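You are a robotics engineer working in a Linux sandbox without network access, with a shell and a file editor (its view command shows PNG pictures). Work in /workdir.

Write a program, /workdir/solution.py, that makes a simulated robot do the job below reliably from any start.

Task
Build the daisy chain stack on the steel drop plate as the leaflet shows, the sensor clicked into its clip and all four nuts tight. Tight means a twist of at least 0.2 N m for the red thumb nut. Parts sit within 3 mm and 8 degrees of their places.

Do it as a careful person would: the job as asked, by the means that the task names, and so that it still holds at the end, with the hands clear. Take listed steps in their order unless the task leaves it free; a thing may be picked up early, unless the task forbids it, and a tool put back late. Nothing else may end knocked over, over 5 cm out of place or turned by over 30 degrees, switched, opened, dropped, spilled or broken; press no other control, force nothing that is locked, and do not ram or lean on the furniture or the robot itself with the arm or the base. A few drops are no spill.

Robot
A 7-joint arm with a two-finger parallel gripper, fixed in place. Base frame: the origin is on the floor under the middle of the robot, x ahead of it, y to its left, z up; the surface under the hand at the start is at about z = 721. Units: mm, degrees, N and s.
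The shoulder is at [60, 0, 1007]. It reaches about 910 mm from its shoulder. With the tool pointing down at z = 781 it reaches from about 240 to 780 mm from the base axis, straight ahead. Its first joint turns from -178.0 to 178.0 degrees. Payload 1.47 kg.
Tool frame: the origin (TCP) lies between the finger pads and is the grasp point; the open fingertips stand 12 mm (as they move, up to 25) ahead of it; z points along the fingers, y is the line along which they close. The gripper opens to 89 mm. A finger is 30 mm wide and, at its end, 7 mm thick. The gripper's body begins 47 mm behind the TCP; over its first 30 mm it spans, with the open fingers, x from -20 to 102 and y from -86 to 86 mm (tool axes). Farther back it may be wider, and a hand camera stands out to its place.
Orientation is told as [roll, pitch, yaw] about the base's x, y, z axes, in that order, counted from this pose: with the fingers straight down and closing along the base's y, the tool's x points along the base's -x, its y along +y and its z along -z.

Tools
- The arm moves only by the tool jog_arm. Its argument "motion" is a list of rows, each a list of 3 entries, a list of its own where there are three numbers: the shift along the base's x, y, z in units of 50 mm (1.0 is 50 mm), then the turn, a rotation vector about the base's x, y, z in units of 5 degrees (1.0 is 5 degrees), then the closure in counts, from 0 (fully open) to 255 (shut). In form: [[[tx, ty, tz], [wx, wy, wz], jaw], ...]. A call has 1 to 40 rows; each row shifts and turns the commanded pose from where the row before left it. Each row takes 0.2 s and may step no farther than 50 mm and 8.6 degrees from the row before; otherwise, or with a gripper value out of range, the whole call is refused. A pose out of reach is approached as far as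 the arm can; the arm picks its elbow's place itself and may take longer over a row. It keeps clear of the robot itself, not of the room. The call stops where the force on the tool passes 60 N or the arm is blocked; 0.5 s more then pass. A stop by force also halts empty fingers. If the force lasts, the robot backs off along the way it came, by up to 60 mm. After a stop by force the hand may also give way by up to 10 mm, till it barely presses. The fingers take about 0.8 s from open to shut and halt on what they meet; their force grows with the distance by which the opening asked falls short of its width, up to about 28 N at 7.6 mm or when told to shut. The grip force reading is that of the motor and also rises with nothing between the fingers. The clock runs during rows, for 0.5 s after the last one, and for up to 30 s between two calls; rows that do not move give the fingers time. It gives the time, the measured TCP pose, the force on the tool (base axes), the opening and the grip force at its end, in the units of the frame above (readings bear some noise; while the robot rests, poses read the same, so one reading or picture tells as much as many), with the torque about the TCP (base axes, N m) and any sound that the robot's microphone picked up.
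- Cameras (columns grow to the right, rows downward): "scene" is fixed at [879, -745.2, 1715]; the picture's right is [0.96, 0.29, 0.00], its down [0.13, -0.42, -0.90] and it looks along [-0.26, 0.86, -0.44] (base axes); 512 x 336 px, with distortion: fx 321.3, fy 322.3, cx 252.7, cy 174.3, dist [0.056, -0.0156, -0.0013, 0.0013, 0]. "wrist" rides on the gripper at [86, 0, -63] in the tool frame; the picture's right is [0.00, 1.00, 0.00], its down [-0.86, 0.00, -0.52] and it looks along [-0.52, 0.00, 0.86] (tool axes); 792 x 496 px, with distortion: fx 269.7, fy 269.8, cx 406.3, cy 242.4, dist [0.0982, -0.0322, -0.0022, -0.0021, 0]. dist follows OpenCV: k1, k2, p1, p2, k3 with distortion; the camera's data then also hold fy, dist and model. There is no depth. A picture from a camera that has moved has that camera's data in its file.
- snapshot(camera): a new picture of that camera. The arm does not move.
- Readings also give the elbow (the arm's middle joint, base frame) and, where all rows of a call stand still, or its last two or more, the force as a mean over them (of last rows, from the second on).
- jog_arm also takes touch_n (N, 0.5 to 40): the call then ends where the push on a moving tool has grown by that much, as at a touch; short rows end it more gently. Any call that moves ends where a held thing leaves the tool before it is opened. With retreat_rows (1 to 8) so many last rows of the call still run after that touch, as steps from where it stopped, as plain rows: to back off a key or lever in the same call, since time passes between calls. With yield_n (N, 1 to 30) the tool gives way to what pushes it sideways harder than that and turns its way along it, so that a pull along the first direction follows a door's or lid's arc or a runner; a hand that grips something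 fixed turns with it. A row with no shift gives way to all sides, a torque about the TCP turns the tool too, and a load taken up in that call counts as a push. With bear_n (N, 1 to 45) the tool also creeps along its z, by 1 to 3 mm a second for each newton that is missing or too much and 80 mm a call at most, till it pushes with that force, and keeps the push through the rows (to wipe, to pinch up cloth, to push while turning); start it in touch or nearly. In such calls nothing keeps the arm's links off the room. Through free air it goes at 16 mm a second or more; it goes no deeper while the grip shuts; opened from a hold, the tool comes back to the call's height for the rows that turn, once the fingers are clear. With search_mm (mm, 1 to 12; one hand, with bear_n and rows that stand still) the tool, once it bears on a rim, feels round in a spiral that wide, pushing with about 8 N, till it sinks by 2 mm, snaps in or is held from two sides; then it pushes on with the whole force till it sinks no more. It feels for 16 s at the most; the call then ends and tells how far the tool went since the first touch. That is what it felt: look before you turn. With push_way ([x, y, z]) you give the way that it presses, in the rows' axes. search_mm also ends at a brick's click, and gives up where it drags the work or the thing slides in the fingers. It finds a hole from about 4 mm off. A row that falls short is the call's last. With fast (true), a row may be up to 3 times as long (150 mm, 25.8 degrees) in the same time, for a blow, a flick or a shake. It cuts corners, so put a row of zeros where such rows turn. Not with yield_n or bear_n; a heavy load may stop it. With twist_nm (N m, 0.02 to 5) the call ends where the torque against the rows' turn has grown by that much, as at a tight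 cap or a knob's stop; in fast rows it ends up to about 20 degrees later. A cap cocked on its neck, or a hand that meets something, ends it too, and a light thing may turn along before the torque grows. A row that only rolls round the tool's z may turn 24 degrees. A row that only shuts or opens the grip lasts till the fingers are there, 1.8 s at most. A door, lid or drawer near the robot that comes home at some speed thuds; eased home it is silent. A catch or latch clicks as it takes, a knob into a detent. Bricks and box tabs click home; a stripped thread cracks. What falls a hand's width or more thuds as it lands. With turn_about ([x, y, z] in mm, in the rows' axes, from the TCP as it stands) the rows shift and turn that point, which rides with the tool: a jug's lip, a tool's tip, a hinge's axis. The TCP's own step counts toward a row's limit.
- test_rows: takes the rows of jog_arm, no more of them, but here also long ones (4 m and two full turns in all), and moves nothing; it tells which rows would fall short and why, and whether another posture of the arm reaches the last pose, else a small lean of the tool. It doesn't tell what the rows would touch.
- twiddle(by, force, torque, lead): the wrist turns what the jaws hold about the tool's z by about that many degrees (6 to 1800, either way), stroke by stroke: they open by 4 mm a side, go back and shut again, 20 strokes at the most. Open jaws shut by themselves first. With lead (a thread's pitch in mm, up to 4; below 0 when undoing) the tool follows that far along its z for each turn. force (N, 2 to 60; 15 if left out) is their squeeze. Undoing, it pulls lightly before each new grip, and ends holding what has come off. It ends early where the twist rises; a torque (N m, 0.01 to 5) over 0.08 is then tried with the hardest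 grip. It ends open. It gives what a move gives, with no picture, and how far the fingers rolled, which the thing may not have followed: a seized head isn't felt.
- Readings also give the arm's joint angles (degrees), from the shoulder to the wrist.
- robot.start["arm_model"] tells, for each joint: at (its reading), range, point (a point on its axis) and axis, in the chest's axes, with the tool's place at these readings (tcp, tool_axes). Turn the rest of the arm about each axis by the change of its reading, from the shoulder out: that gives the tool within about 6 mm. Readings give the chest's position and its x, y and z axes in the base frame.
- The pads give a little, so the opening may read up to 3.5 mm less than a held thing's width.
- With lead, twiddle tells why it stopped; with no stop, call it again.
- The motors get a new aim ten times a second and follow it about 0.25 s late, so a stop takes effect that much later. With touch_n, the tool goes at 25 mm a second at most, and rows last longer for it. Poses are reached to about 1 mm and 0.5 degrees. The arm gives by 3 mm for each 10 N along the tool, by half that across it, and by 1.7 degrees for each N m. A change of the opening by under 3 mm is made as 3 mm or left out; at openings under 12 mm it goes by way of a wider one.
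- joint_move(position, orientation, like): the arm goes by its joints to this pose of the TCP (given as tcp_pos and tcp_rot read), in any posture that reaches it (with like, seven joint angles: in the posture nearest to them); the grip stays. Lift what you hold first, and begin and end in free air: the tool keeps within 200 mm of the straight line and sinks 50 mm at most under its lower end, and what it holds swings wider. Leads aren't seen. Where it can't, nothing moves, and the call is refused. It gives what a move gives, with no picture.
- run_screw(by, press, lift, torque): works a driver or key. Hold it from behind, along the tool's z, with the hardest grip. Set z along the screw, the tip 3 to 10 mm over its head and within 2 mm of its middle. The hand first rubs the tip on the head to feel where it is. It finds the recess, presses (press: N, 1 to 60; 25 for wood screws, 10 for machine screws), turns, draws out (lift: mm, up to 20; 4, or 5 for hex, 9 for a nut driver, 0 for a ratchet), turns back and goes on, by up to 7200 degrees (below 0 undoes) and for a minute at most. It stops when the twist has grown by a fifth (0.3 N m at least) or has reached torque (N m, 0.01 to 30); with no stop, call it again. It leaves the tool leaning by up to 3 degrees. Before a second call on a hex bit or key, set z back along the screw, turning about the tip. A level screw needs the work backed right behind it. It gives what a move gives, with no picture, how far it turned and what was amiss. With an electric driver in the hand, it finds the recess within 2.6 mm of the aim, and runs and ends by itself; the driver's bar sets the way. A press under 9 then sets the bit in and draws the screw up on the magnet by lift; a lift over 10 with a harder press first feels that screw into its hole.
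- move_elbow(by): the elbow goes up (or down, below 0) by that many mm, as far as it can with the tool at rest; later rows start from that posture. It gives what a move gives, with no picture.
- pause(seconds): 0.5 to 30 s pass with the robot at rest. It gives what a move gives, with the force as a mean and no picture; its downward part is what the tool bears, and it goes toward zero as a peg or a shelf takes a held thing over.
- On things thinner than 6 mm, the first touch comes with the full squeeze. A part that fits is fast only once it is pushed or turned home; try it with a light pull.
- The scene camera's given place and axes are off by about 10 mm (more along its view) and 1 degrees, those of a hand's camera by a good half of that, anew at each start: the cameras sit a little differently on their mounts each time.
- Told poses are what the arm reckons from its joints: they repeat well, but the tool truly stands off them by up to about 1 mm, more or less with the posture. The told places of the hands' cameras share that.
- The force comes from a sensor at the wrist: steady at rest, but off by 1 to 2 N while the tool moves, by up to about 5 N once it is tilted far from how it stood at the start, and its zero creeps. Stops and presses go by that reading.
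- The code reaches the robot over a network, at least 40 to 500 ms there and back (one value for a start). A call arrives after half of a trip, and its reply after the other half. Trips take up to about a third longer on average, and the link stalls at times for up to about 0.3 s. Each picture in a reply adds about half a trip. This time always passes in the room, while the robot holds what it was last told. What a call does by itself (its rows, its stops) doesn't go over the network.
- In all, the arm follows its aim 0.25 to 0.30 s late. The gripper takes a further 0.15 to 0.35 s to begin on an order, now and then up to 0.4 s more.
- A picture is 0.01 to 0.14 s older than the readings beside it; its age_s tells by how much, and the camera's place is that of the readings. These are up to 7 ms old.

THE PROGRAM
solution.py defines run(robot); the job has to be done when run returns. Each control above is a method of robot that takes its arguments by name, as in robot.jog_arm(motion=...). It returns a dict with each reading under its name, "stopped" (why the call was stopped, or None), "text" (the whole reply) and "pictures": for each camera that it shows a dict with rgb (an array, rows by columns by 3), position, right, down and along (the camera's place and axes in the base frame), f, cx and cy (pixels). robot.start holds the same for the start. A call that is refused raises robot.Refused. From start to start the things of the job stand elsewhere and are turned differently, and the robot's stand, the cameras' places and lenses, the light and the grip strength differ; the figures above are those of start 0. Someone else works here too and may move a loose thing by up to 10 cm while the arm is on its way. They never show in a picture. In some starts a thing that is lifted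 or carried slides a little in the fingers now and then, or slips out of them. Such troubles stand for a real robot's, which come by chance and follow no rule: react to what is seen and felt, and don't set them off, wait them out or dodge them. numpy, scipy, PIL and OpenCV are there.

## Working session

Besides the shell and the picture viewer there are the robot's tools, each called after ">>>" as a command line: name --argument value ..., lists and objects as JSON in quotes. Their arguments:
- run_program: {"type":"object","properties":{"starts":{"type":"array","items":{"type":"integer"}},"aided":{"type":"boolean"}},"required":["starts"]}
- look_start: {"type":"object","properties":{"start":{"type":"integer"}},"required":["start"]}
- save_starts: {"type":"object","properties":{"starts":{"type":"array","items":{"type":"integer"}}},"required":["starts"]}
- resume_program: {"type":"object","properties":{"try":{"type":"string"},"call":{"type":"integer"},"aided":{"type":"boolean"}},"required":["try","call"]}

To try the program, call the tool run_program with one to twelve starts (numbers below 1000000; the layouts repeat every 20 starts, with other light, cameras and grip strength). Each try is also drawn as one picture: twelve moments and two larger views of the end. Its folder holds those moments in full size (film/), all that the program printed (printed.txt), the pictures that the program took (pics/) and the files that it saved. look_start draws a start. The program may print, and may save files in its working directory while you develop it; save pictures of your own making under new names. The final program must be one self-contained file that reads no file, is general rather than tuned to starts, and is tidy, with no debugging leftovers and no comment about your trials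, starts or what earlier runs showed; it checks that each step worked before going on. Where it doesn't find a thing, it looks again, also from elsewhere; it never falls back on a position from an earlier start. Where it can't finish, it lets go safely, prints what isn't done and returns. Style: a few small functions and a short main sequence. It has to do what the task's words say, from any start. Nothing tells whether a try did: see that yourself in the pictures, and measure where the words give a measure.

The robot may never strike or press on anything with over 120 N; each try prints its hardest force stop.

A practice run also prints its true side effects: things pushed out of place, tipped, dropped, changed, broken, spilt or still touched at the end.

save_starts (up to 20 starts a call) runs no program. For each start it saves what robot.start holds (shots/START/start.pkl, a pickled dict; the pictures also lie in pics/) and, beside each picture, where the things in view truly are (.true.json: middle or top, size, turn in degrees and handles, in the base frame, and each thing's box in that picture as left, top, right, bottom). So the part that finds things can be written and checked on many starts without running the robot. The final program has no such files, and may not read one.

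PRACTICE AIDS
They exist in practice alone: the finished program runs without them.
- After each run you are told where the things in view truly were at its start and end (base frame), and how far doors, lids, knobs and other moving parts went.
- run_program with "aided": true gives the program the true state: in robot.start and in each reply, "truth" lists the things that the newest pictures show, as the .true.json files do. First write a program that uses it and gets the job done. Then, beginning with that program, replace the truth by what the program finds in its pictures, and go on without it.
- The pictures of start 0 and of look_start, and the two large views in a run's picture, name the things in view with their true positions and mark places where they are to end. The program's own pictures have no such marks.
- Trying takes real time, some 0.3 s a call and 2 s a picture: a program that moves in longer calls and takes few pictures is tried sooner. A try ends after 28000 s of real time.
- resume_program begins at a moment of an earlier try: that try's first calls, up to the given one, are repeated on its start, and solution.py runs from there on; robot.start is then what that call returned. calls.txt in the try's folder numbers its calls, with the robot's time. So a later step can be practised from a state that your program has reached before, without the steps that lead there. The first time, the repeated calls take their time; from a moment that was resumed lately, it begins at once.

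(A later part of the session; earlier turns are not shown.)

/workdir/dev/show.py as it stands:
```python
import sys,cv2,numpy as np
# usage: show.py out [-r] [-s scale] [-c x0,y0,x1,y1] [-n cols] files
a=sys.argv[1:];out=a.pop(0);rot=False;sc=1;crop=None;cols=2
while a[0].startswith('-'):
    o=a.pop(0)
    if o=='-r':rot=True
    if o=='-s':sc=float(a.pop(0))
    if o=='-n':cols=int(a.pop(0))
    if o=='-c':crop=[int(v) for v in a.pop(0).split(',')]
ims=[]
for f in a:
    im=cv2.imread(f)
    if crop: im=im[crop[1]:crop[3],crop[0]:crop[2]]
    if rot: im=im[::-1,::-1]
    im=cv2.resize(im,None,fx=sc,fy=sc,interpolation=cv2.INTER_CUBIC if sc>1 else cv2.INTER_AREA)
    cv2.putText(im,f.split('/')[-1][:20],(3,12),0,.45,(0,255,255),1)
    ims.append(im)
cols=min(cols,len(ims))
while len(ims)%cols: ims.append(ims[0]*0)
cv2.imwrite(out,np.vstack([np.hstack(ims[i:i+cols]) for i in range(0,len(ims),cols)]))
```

View /tmp/a.png

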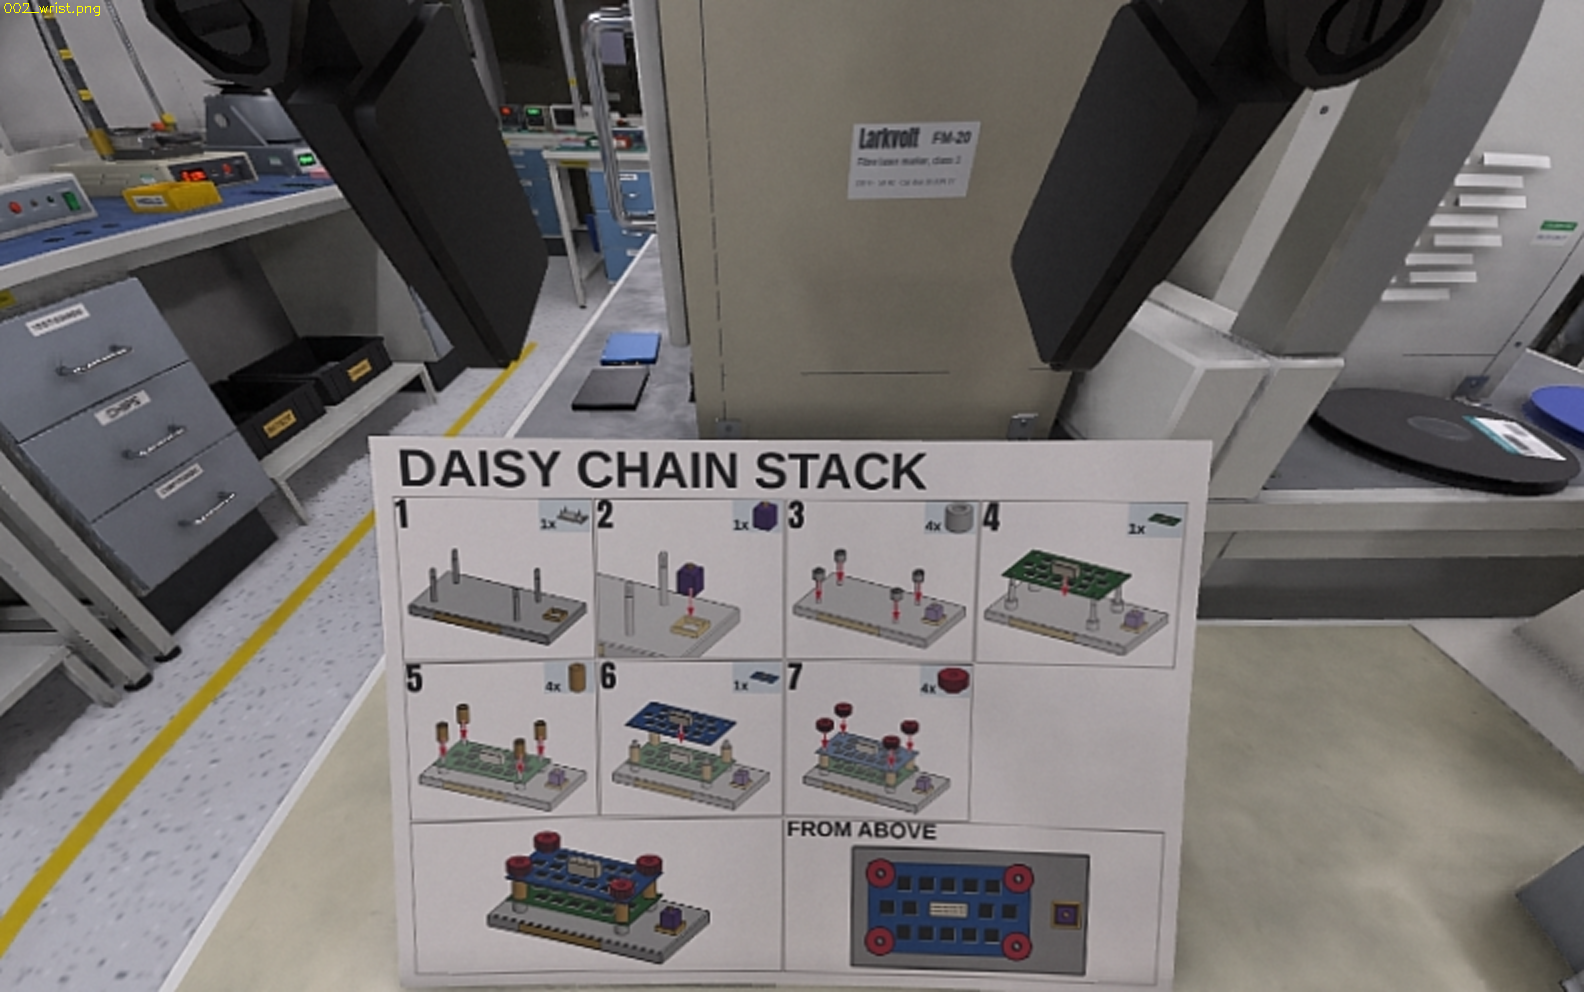

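View /tmp/b.png

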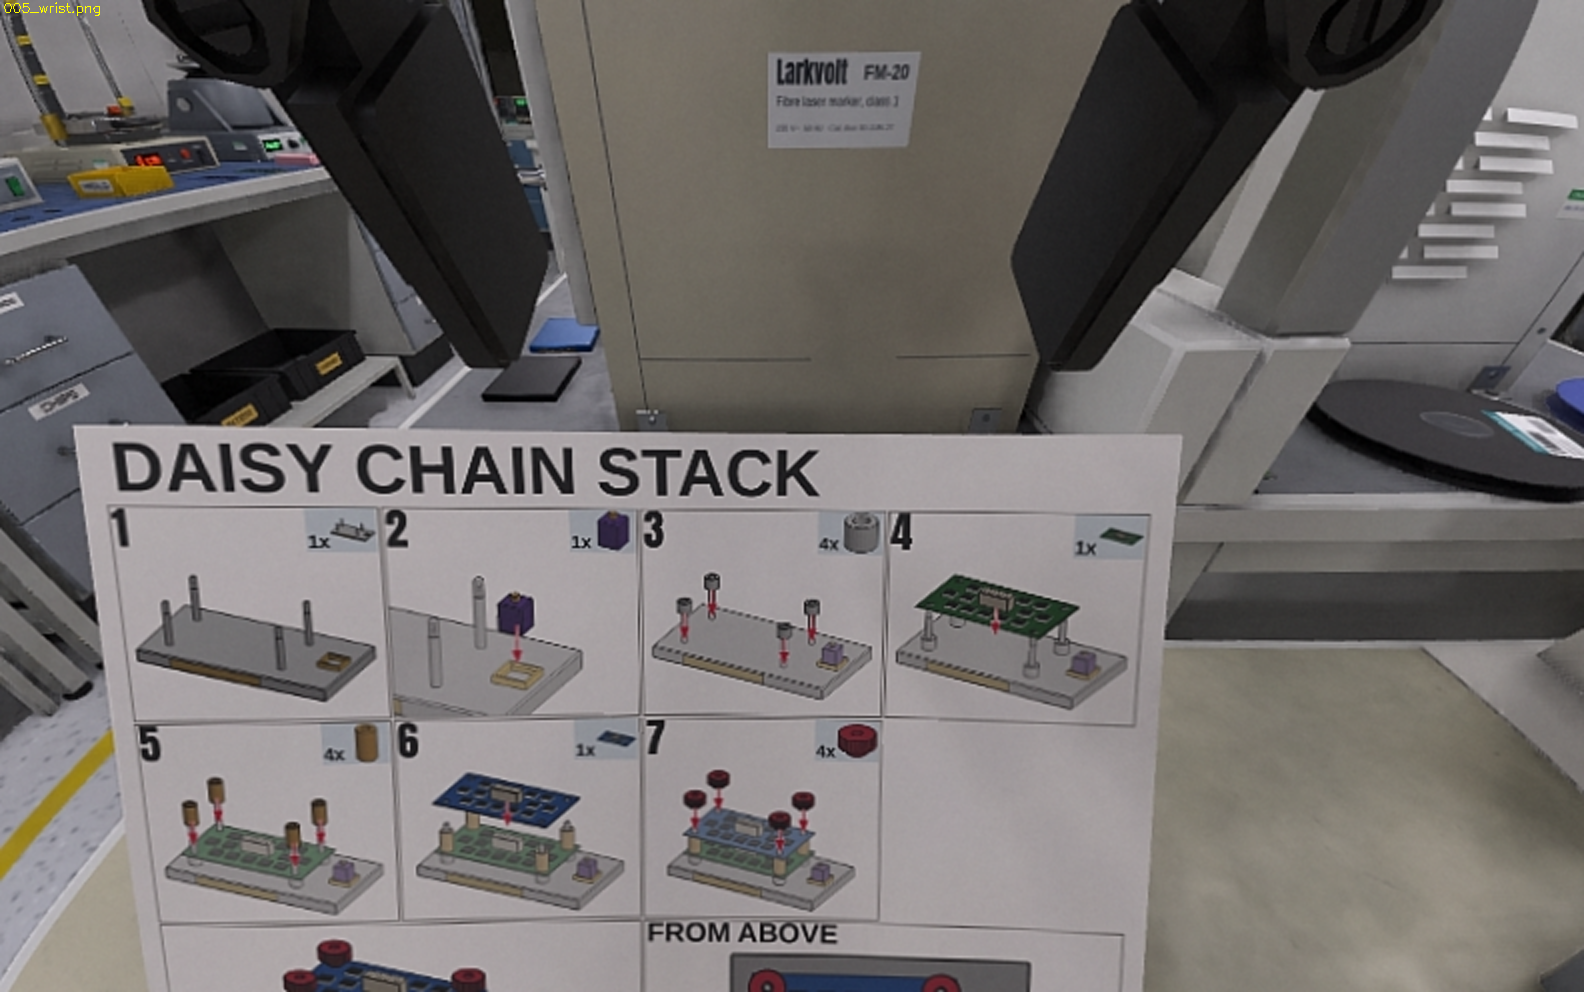

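View /tmp/c.png

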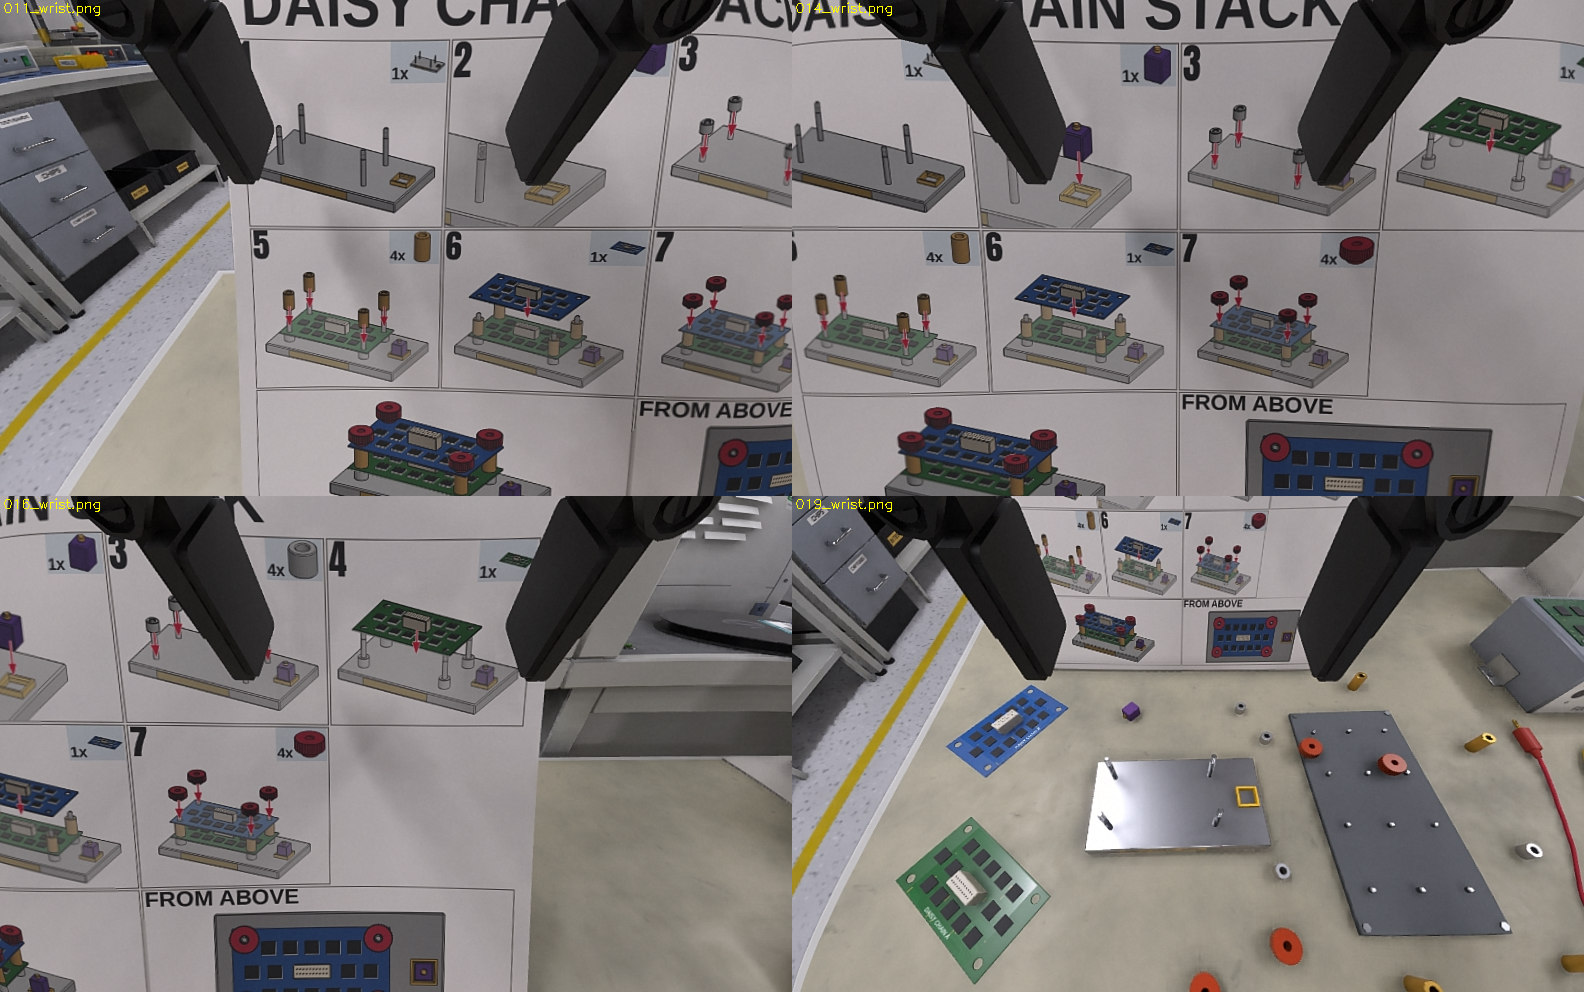

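```bash
cd /workdir; P=runs/002_start0/pics; python3 dev/show.py /tmp/a.png -r -s 2 $P/021_wrist.png;  python3 dev/show.py /tmp/b.png -r -s 2 $P/024_wrist.png; tail -n 60 runs/002_start0/printed.txt | head -5; grep "^{" runs/002_start0/printed.txt | cut -c1-400
```

```text
grip_width: 88.7
finger_force: 0.0
joint angles: [36.2, 51.5, 25.4, 56.9, -26.2, 53.0, -164.6]
elbow: [255.0, 171.0, 1152.0]
joints allow a turn about the tool's z of: [360.0, -10.0]
{'name': 'long brass spacer', 'centre': [501.0, 48.0, 733.0], 'size': [14.0, 14.0, 24.0], 'yaw': -11.0, 'tilt': 0, 'foot_top_z': [721.0, 745.0]}
{'name': 'long brass spacer', 'centre': [672.0, 185.0, 733.0], 'size': [14.0, 14.0, 24.0], 'yaw': 96.0, 'tilt': 0, 'foot_top_z': [721.0, 745.0]}
{'name': 'long brass spacer', 'centre': [669.0, 334.0, 733.0], 'size': [14.0, 14.0, 24.0], 'yaw': 76.0, 'tilt': 0, 'foot_top_z': [721.0, 745.0]}
{'name': 'long brass spacer', 'centre': [390.0, 141.0, 733.0], 'size': [14.0, 14.0, 24.0], 'yaw': -80.0, 'tilt': 0, 'foot_top_z': [721.0, 745.0]}
{'name': 'green daisy chain board', 'centre': [160.0, 468.0, 729.0], 'size': [132.0, 77.0, 17.0], 'yaw': -82.0, 'tilt': 0, 'foot_top_z': [721.0, 738.0]}
{'name': 'blue daisy chain board', 'centre': [278.0, 623.0, 729.0], 'size': [132.0, 77.0, 17.0], 'yaw': 11.0, 'tilt': 0, 'foot_top_z': [721.0, 738.0]}
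{'name': 'red thumb nut', 'centre': [523.0, 319.0, 735.0], 'size': [25.0, 25.0, 15.0], 'yaw': 55.0, 'tilt': 0, 'foot_top_z': [727.0, 742.0]}
{'name': 'red thumb nut', 'centre': [264.0, 258.0, 729.0], 'size': [25.0, 25.0, 15.0], 'yaw': -124.0, 'tilt': 0, 'foot_top_z': [721.0, 736.0]}
{'name': 'red thumb nut', 'centre': [336.0, 230.0, 729.0], 'size': [25.0, 25.0, 15.0], 'yaw': 4.0, 'tilt': 0, 'foot_top_z': [721.0, 736.0]}
{'name': 'red thumb nut', 'centre': [568.0, 243.0, 735.0], 'size': [25.0, 25.0, 15.0], 'yaw': -75.0, 'tilt': 0, 'foot_top_z': [727.0, 742.0]}
{'name': 'daisy chain stack leaflet', 'centre': [585.0, 604.0, 854.0], 'size': [420.0, 193.0, 265.0], 'yaw': -45.0, 'tilt': 0, 'foot_top_z': [721.0, 986.0]}
{'name': 'steel drop plate', 'centre': [360.0, 387.0, 751.0], 'size': [192.0, 104.0, 61.0], 'yaw': -43.0, 'tilt': 0, 'foot_top_z': [721.0, 782.0]}
```

View /tmp/a.png

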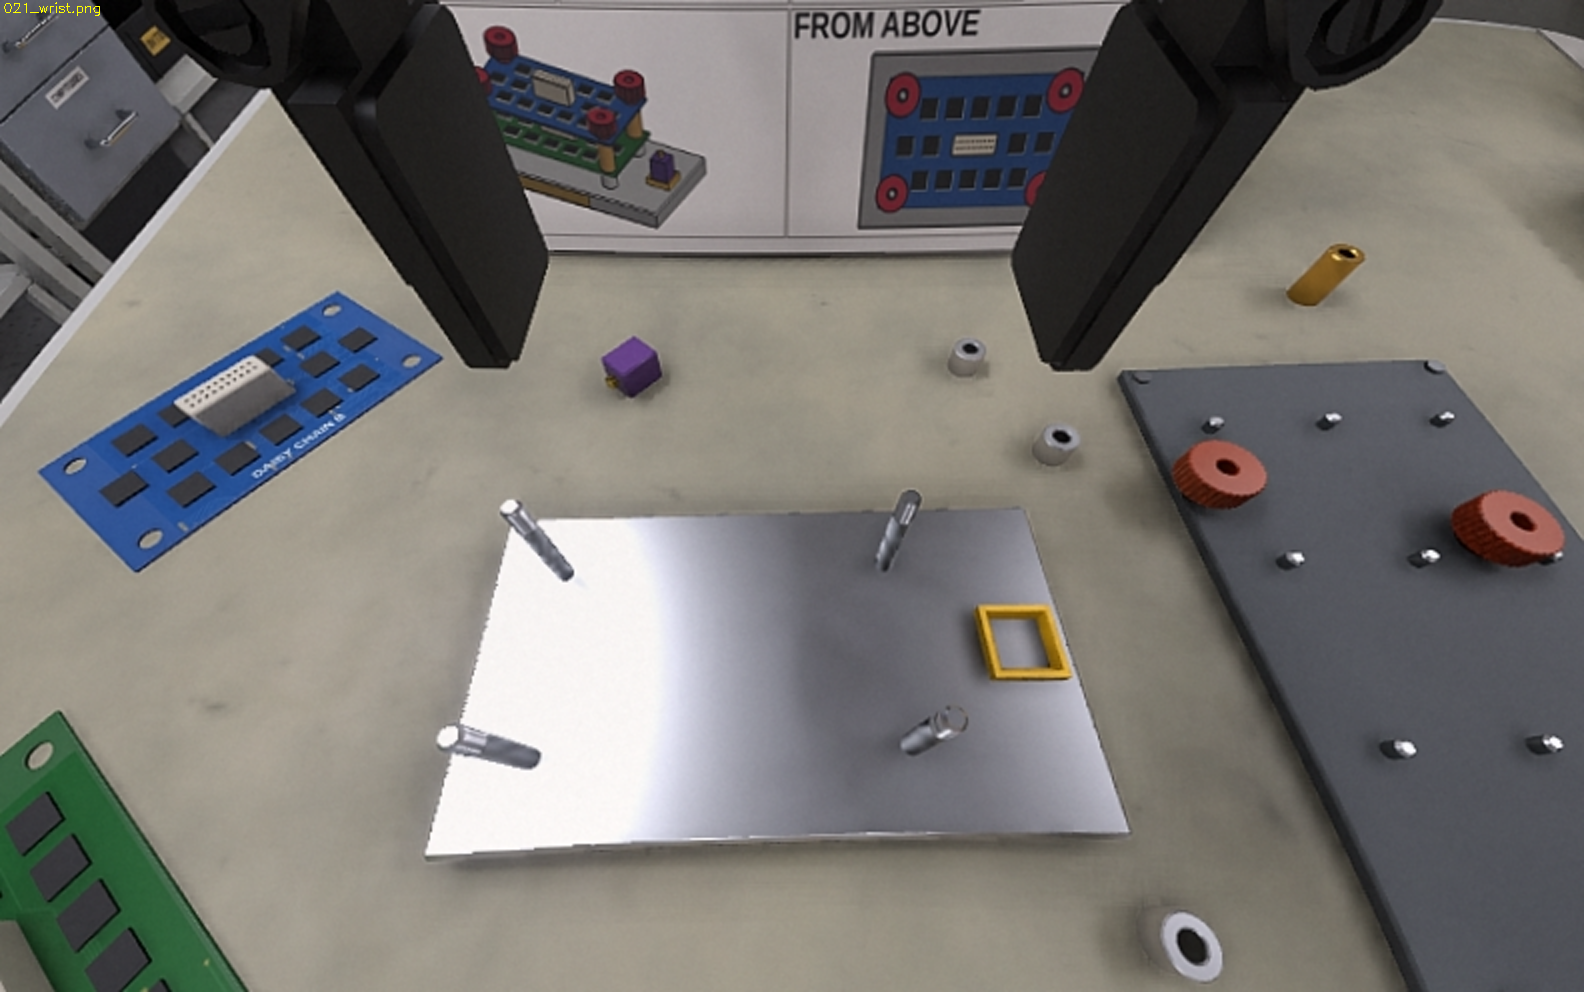

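View /tmp/b.png

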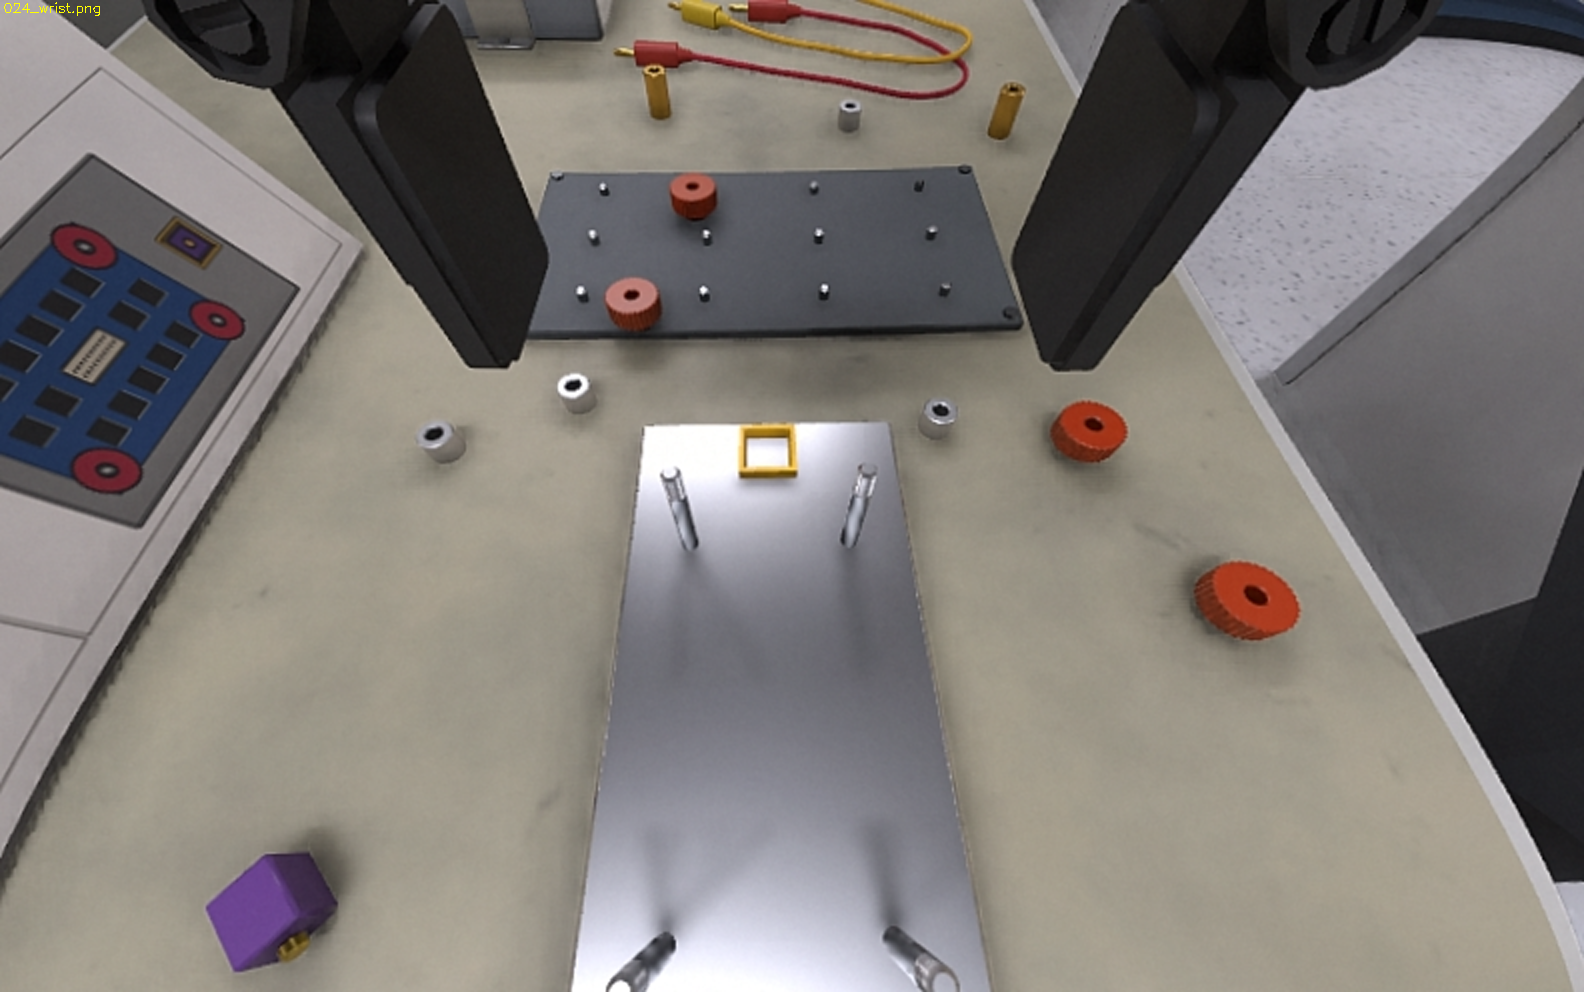

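```bash
cd /workdir && cat > dev/base.py <<'E'
import numpy as np, cv2, pickle, time
from scipy.spatial.transform import Rotation as Rot
np.set_printoptions(precision=2, suppress=True, linewidth=160)
R0 = np.diag([-1.0, 1.0, -1.0])
SH = np.array([60., 0, 1007])
def rpy(r, p, y): return Rot.from_euler('xyz', [r, p, y], degrees=True).as_matrix() @ R0
def hand(h, t=0): return Rot.from_euler('yz', [-t, h], degrees=True).as_matrix() @ np.diag([1., -1, -1])
def azim(p): return np.degrees(np.arctan2(p[1], p[0] - 60))
def wrap(a): return (a + 180) % 360 - 180
def ht(R):
    h = np.degrees(np.arctan2(R[0, 1], -R[1, 1]))
    return h, np.degrees(np.arctan2(R[2, 0], -R[2, 2]))
def pol(r, a, z): return np.array([60 + r * np.cos(np.radians(a)), r * np.sin(np.radians(a)), z])
CAM = np.array([86., 0, -63])
class Arm:
    def __init__(s, robot):
        s.robot = robot; s.jaw = 0; s.take(robot.start); s.shots = []
    def take(s, r):
        s.r = r; s.p = np.array(r['tcp_pos'], float); s.R = rpy(*r['tcp_rot']); return r
    def rows(s, p, R, step=40.):
        h0, t0 = ht(s.R); h1, t1 = ht(R)
        j = azim(s.p) - s.r['joint angles'][6]
        h0 = j + wrap(h0 - j); h1 = azim(p) + wrap(h1 - azim(p))
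        d = np.array(p, float) - s.p
        n = int(max(1, np.ceil(np.linalg.norm(d) / step), np.ceil(np.hypot(h1 - h0, t1 - t0) / 7.5)))
        Rs = [s.R] + [hand(h0 + (h1 - h0) * k / n, t0 + (t1 - t0) * k / n) for k in range(1, n)] + [R]
        return [[(d / n / 50).tolist(), (Rot.from_matrix(b @ a.T).as_rotvec(degrees=True) / 5).tolist(), s.jaw] for a, b in zip(Rs, Rs[1:])]
    def go(s, p, R=None, step=40., **k):
        rows = s.rows(p, s.R if R is None else R, step)
        for i in range(0, len(rows), 40):
            r = s.take(s.robot.jog_arm(motion=rows[i:i+40], **k))
        return r
    def grip(s, jaw):
        s.jaw = jaw
        return s.take(s.robot.jog_arm(motion=[[[0,0,0],[0,0,0],jaw]]))
    def snap(s, name=''):
        r = s.robot.snapshot(camera='wrist')
        s.shots.append(dict(name=name, pic=r['pictures']['wrist'], truth=r.get('truth'), r={k: v for k, v in s.r.items() if k not in ('pictures', 'truth')}))
        return r
    def save(s): pickle.dump(s.shots, open('shots.pkl', 'wb'))
    def log(s, tag):
        r = s.r; print(tag, r['time'], r['tcp_pos'], r['tcp_rot'], 'F', r['force'], 'T', r['torque'], 'w', r['grip_width'], r['finger_force'], 'J', r['joint angles'], r['stopped'], {k: v for k, v in r.items() if k not in KNOWN})
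KNOWN = ['stopped', 'text', 'time', 'tcp_pos', 'tcp_rot', 'force', 'torque', 'grip_width', 'finger_force', 'joint angles', 'elbow', "joints allow a turn about the tool's z of", 'chest position', 'chest axes', 'truth', 'pictures', 'arm_model']
E
cat dev/base.py > solution.py; cat >> solution.py <<'E'
def run(robot):
    a = Arm(robot)
    az = azim(a.p)
    a.take(robot.joint_move(position=pol(450, az, 1020).tolist(), orientation=[0, 0, wrap(az - 180)], like=[az, -5, 0, 115, 0, 70, 0])); a.log('jm')
    T = {}
    def snap(n):
        for t in a.snap(n)['truth']: T[t['name'], tuple(t['centre'])] = t
    for r, azs in ((600, (85, 60, 35, 10)), (420, (-5, 25, 55, 85))):
        for z in azs:
            R = hand(z, 20)
            a.go(pol(r, z, 1060) - R @ CAM, R); a.log('s'); snap('survey')
    pl = [t for t in T.values() if 'drop plate' in t['name']][0]
    c = np.array(pl['centre']); z0 = pl['foot_top_z'][0]; y = pl['yaw']; c[2] = z0
    for h, t in ((-135, 0), (-90, 30), (-45, -10), (0, 15), (45, -10), (90, 30), (135, 0)):
        R = hand(y + 90 + h, t)
        d = R @ np.array([-np.sin(.35), 0, np.cos(.35)])
        a.go(c - 250 * d - R @ CAM, R); a.log('c'); snap('orbit')
    for t in sorted(T.values(), key=lambda t: azim(t['centre'])):
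        if any(k in t['name'] for k in ('spacer', 'nut', 'board', 'sensor')):
            p = np.array(t['centre']); rr = np.hypot(p[0] - 60, p[1])
            if rr > 760: continue
            R = hand(azim(p) - (160 if rr > 500 else 70), 0)
            p[2] = z0 + 175
            a.go(p - R @ (CAM * [.85, 1, 1]), R); a.log('p'); snap(t['name'])
    R = hand(y, 0)
    p = c + [0, 0, 110]
    for k in range(4):
        a.go(p, R); print('err', a.p - p, Rot.from_matrix(a.R @ R.T).as_rotvec(degrees=True))
    for d in (0.2, 0.2, 0.2, -0.5, 0, 0, 1, 0):
        a.take(robot.jog_arm(motion=[[[d / 50, 0, 0], [0, 0, 0], 0]])); a.log('d%g' % d)
    for j in (0, 60, 120, 150, 180, 210, 255):
        a.grip(j); a.log('jaw%d' % j); snap('jaw%d' % j)
    p = c + R[:, 0] * -18
    for j in (255, 210, 180, 150, 120):
        a.grip(j)
        a.go(p + [0, 0, 45], R); a.log('above')
        a.go(p + [0, 0, 25], R, step=1, touch_n=3); a.log('touch%d' % j); print(a.r['text'])
        a.go(p + [0, 0, 45], R)
    a.go(p + [0, 0, 120], R)
    a.save()
E
```

```text
(no output)
```

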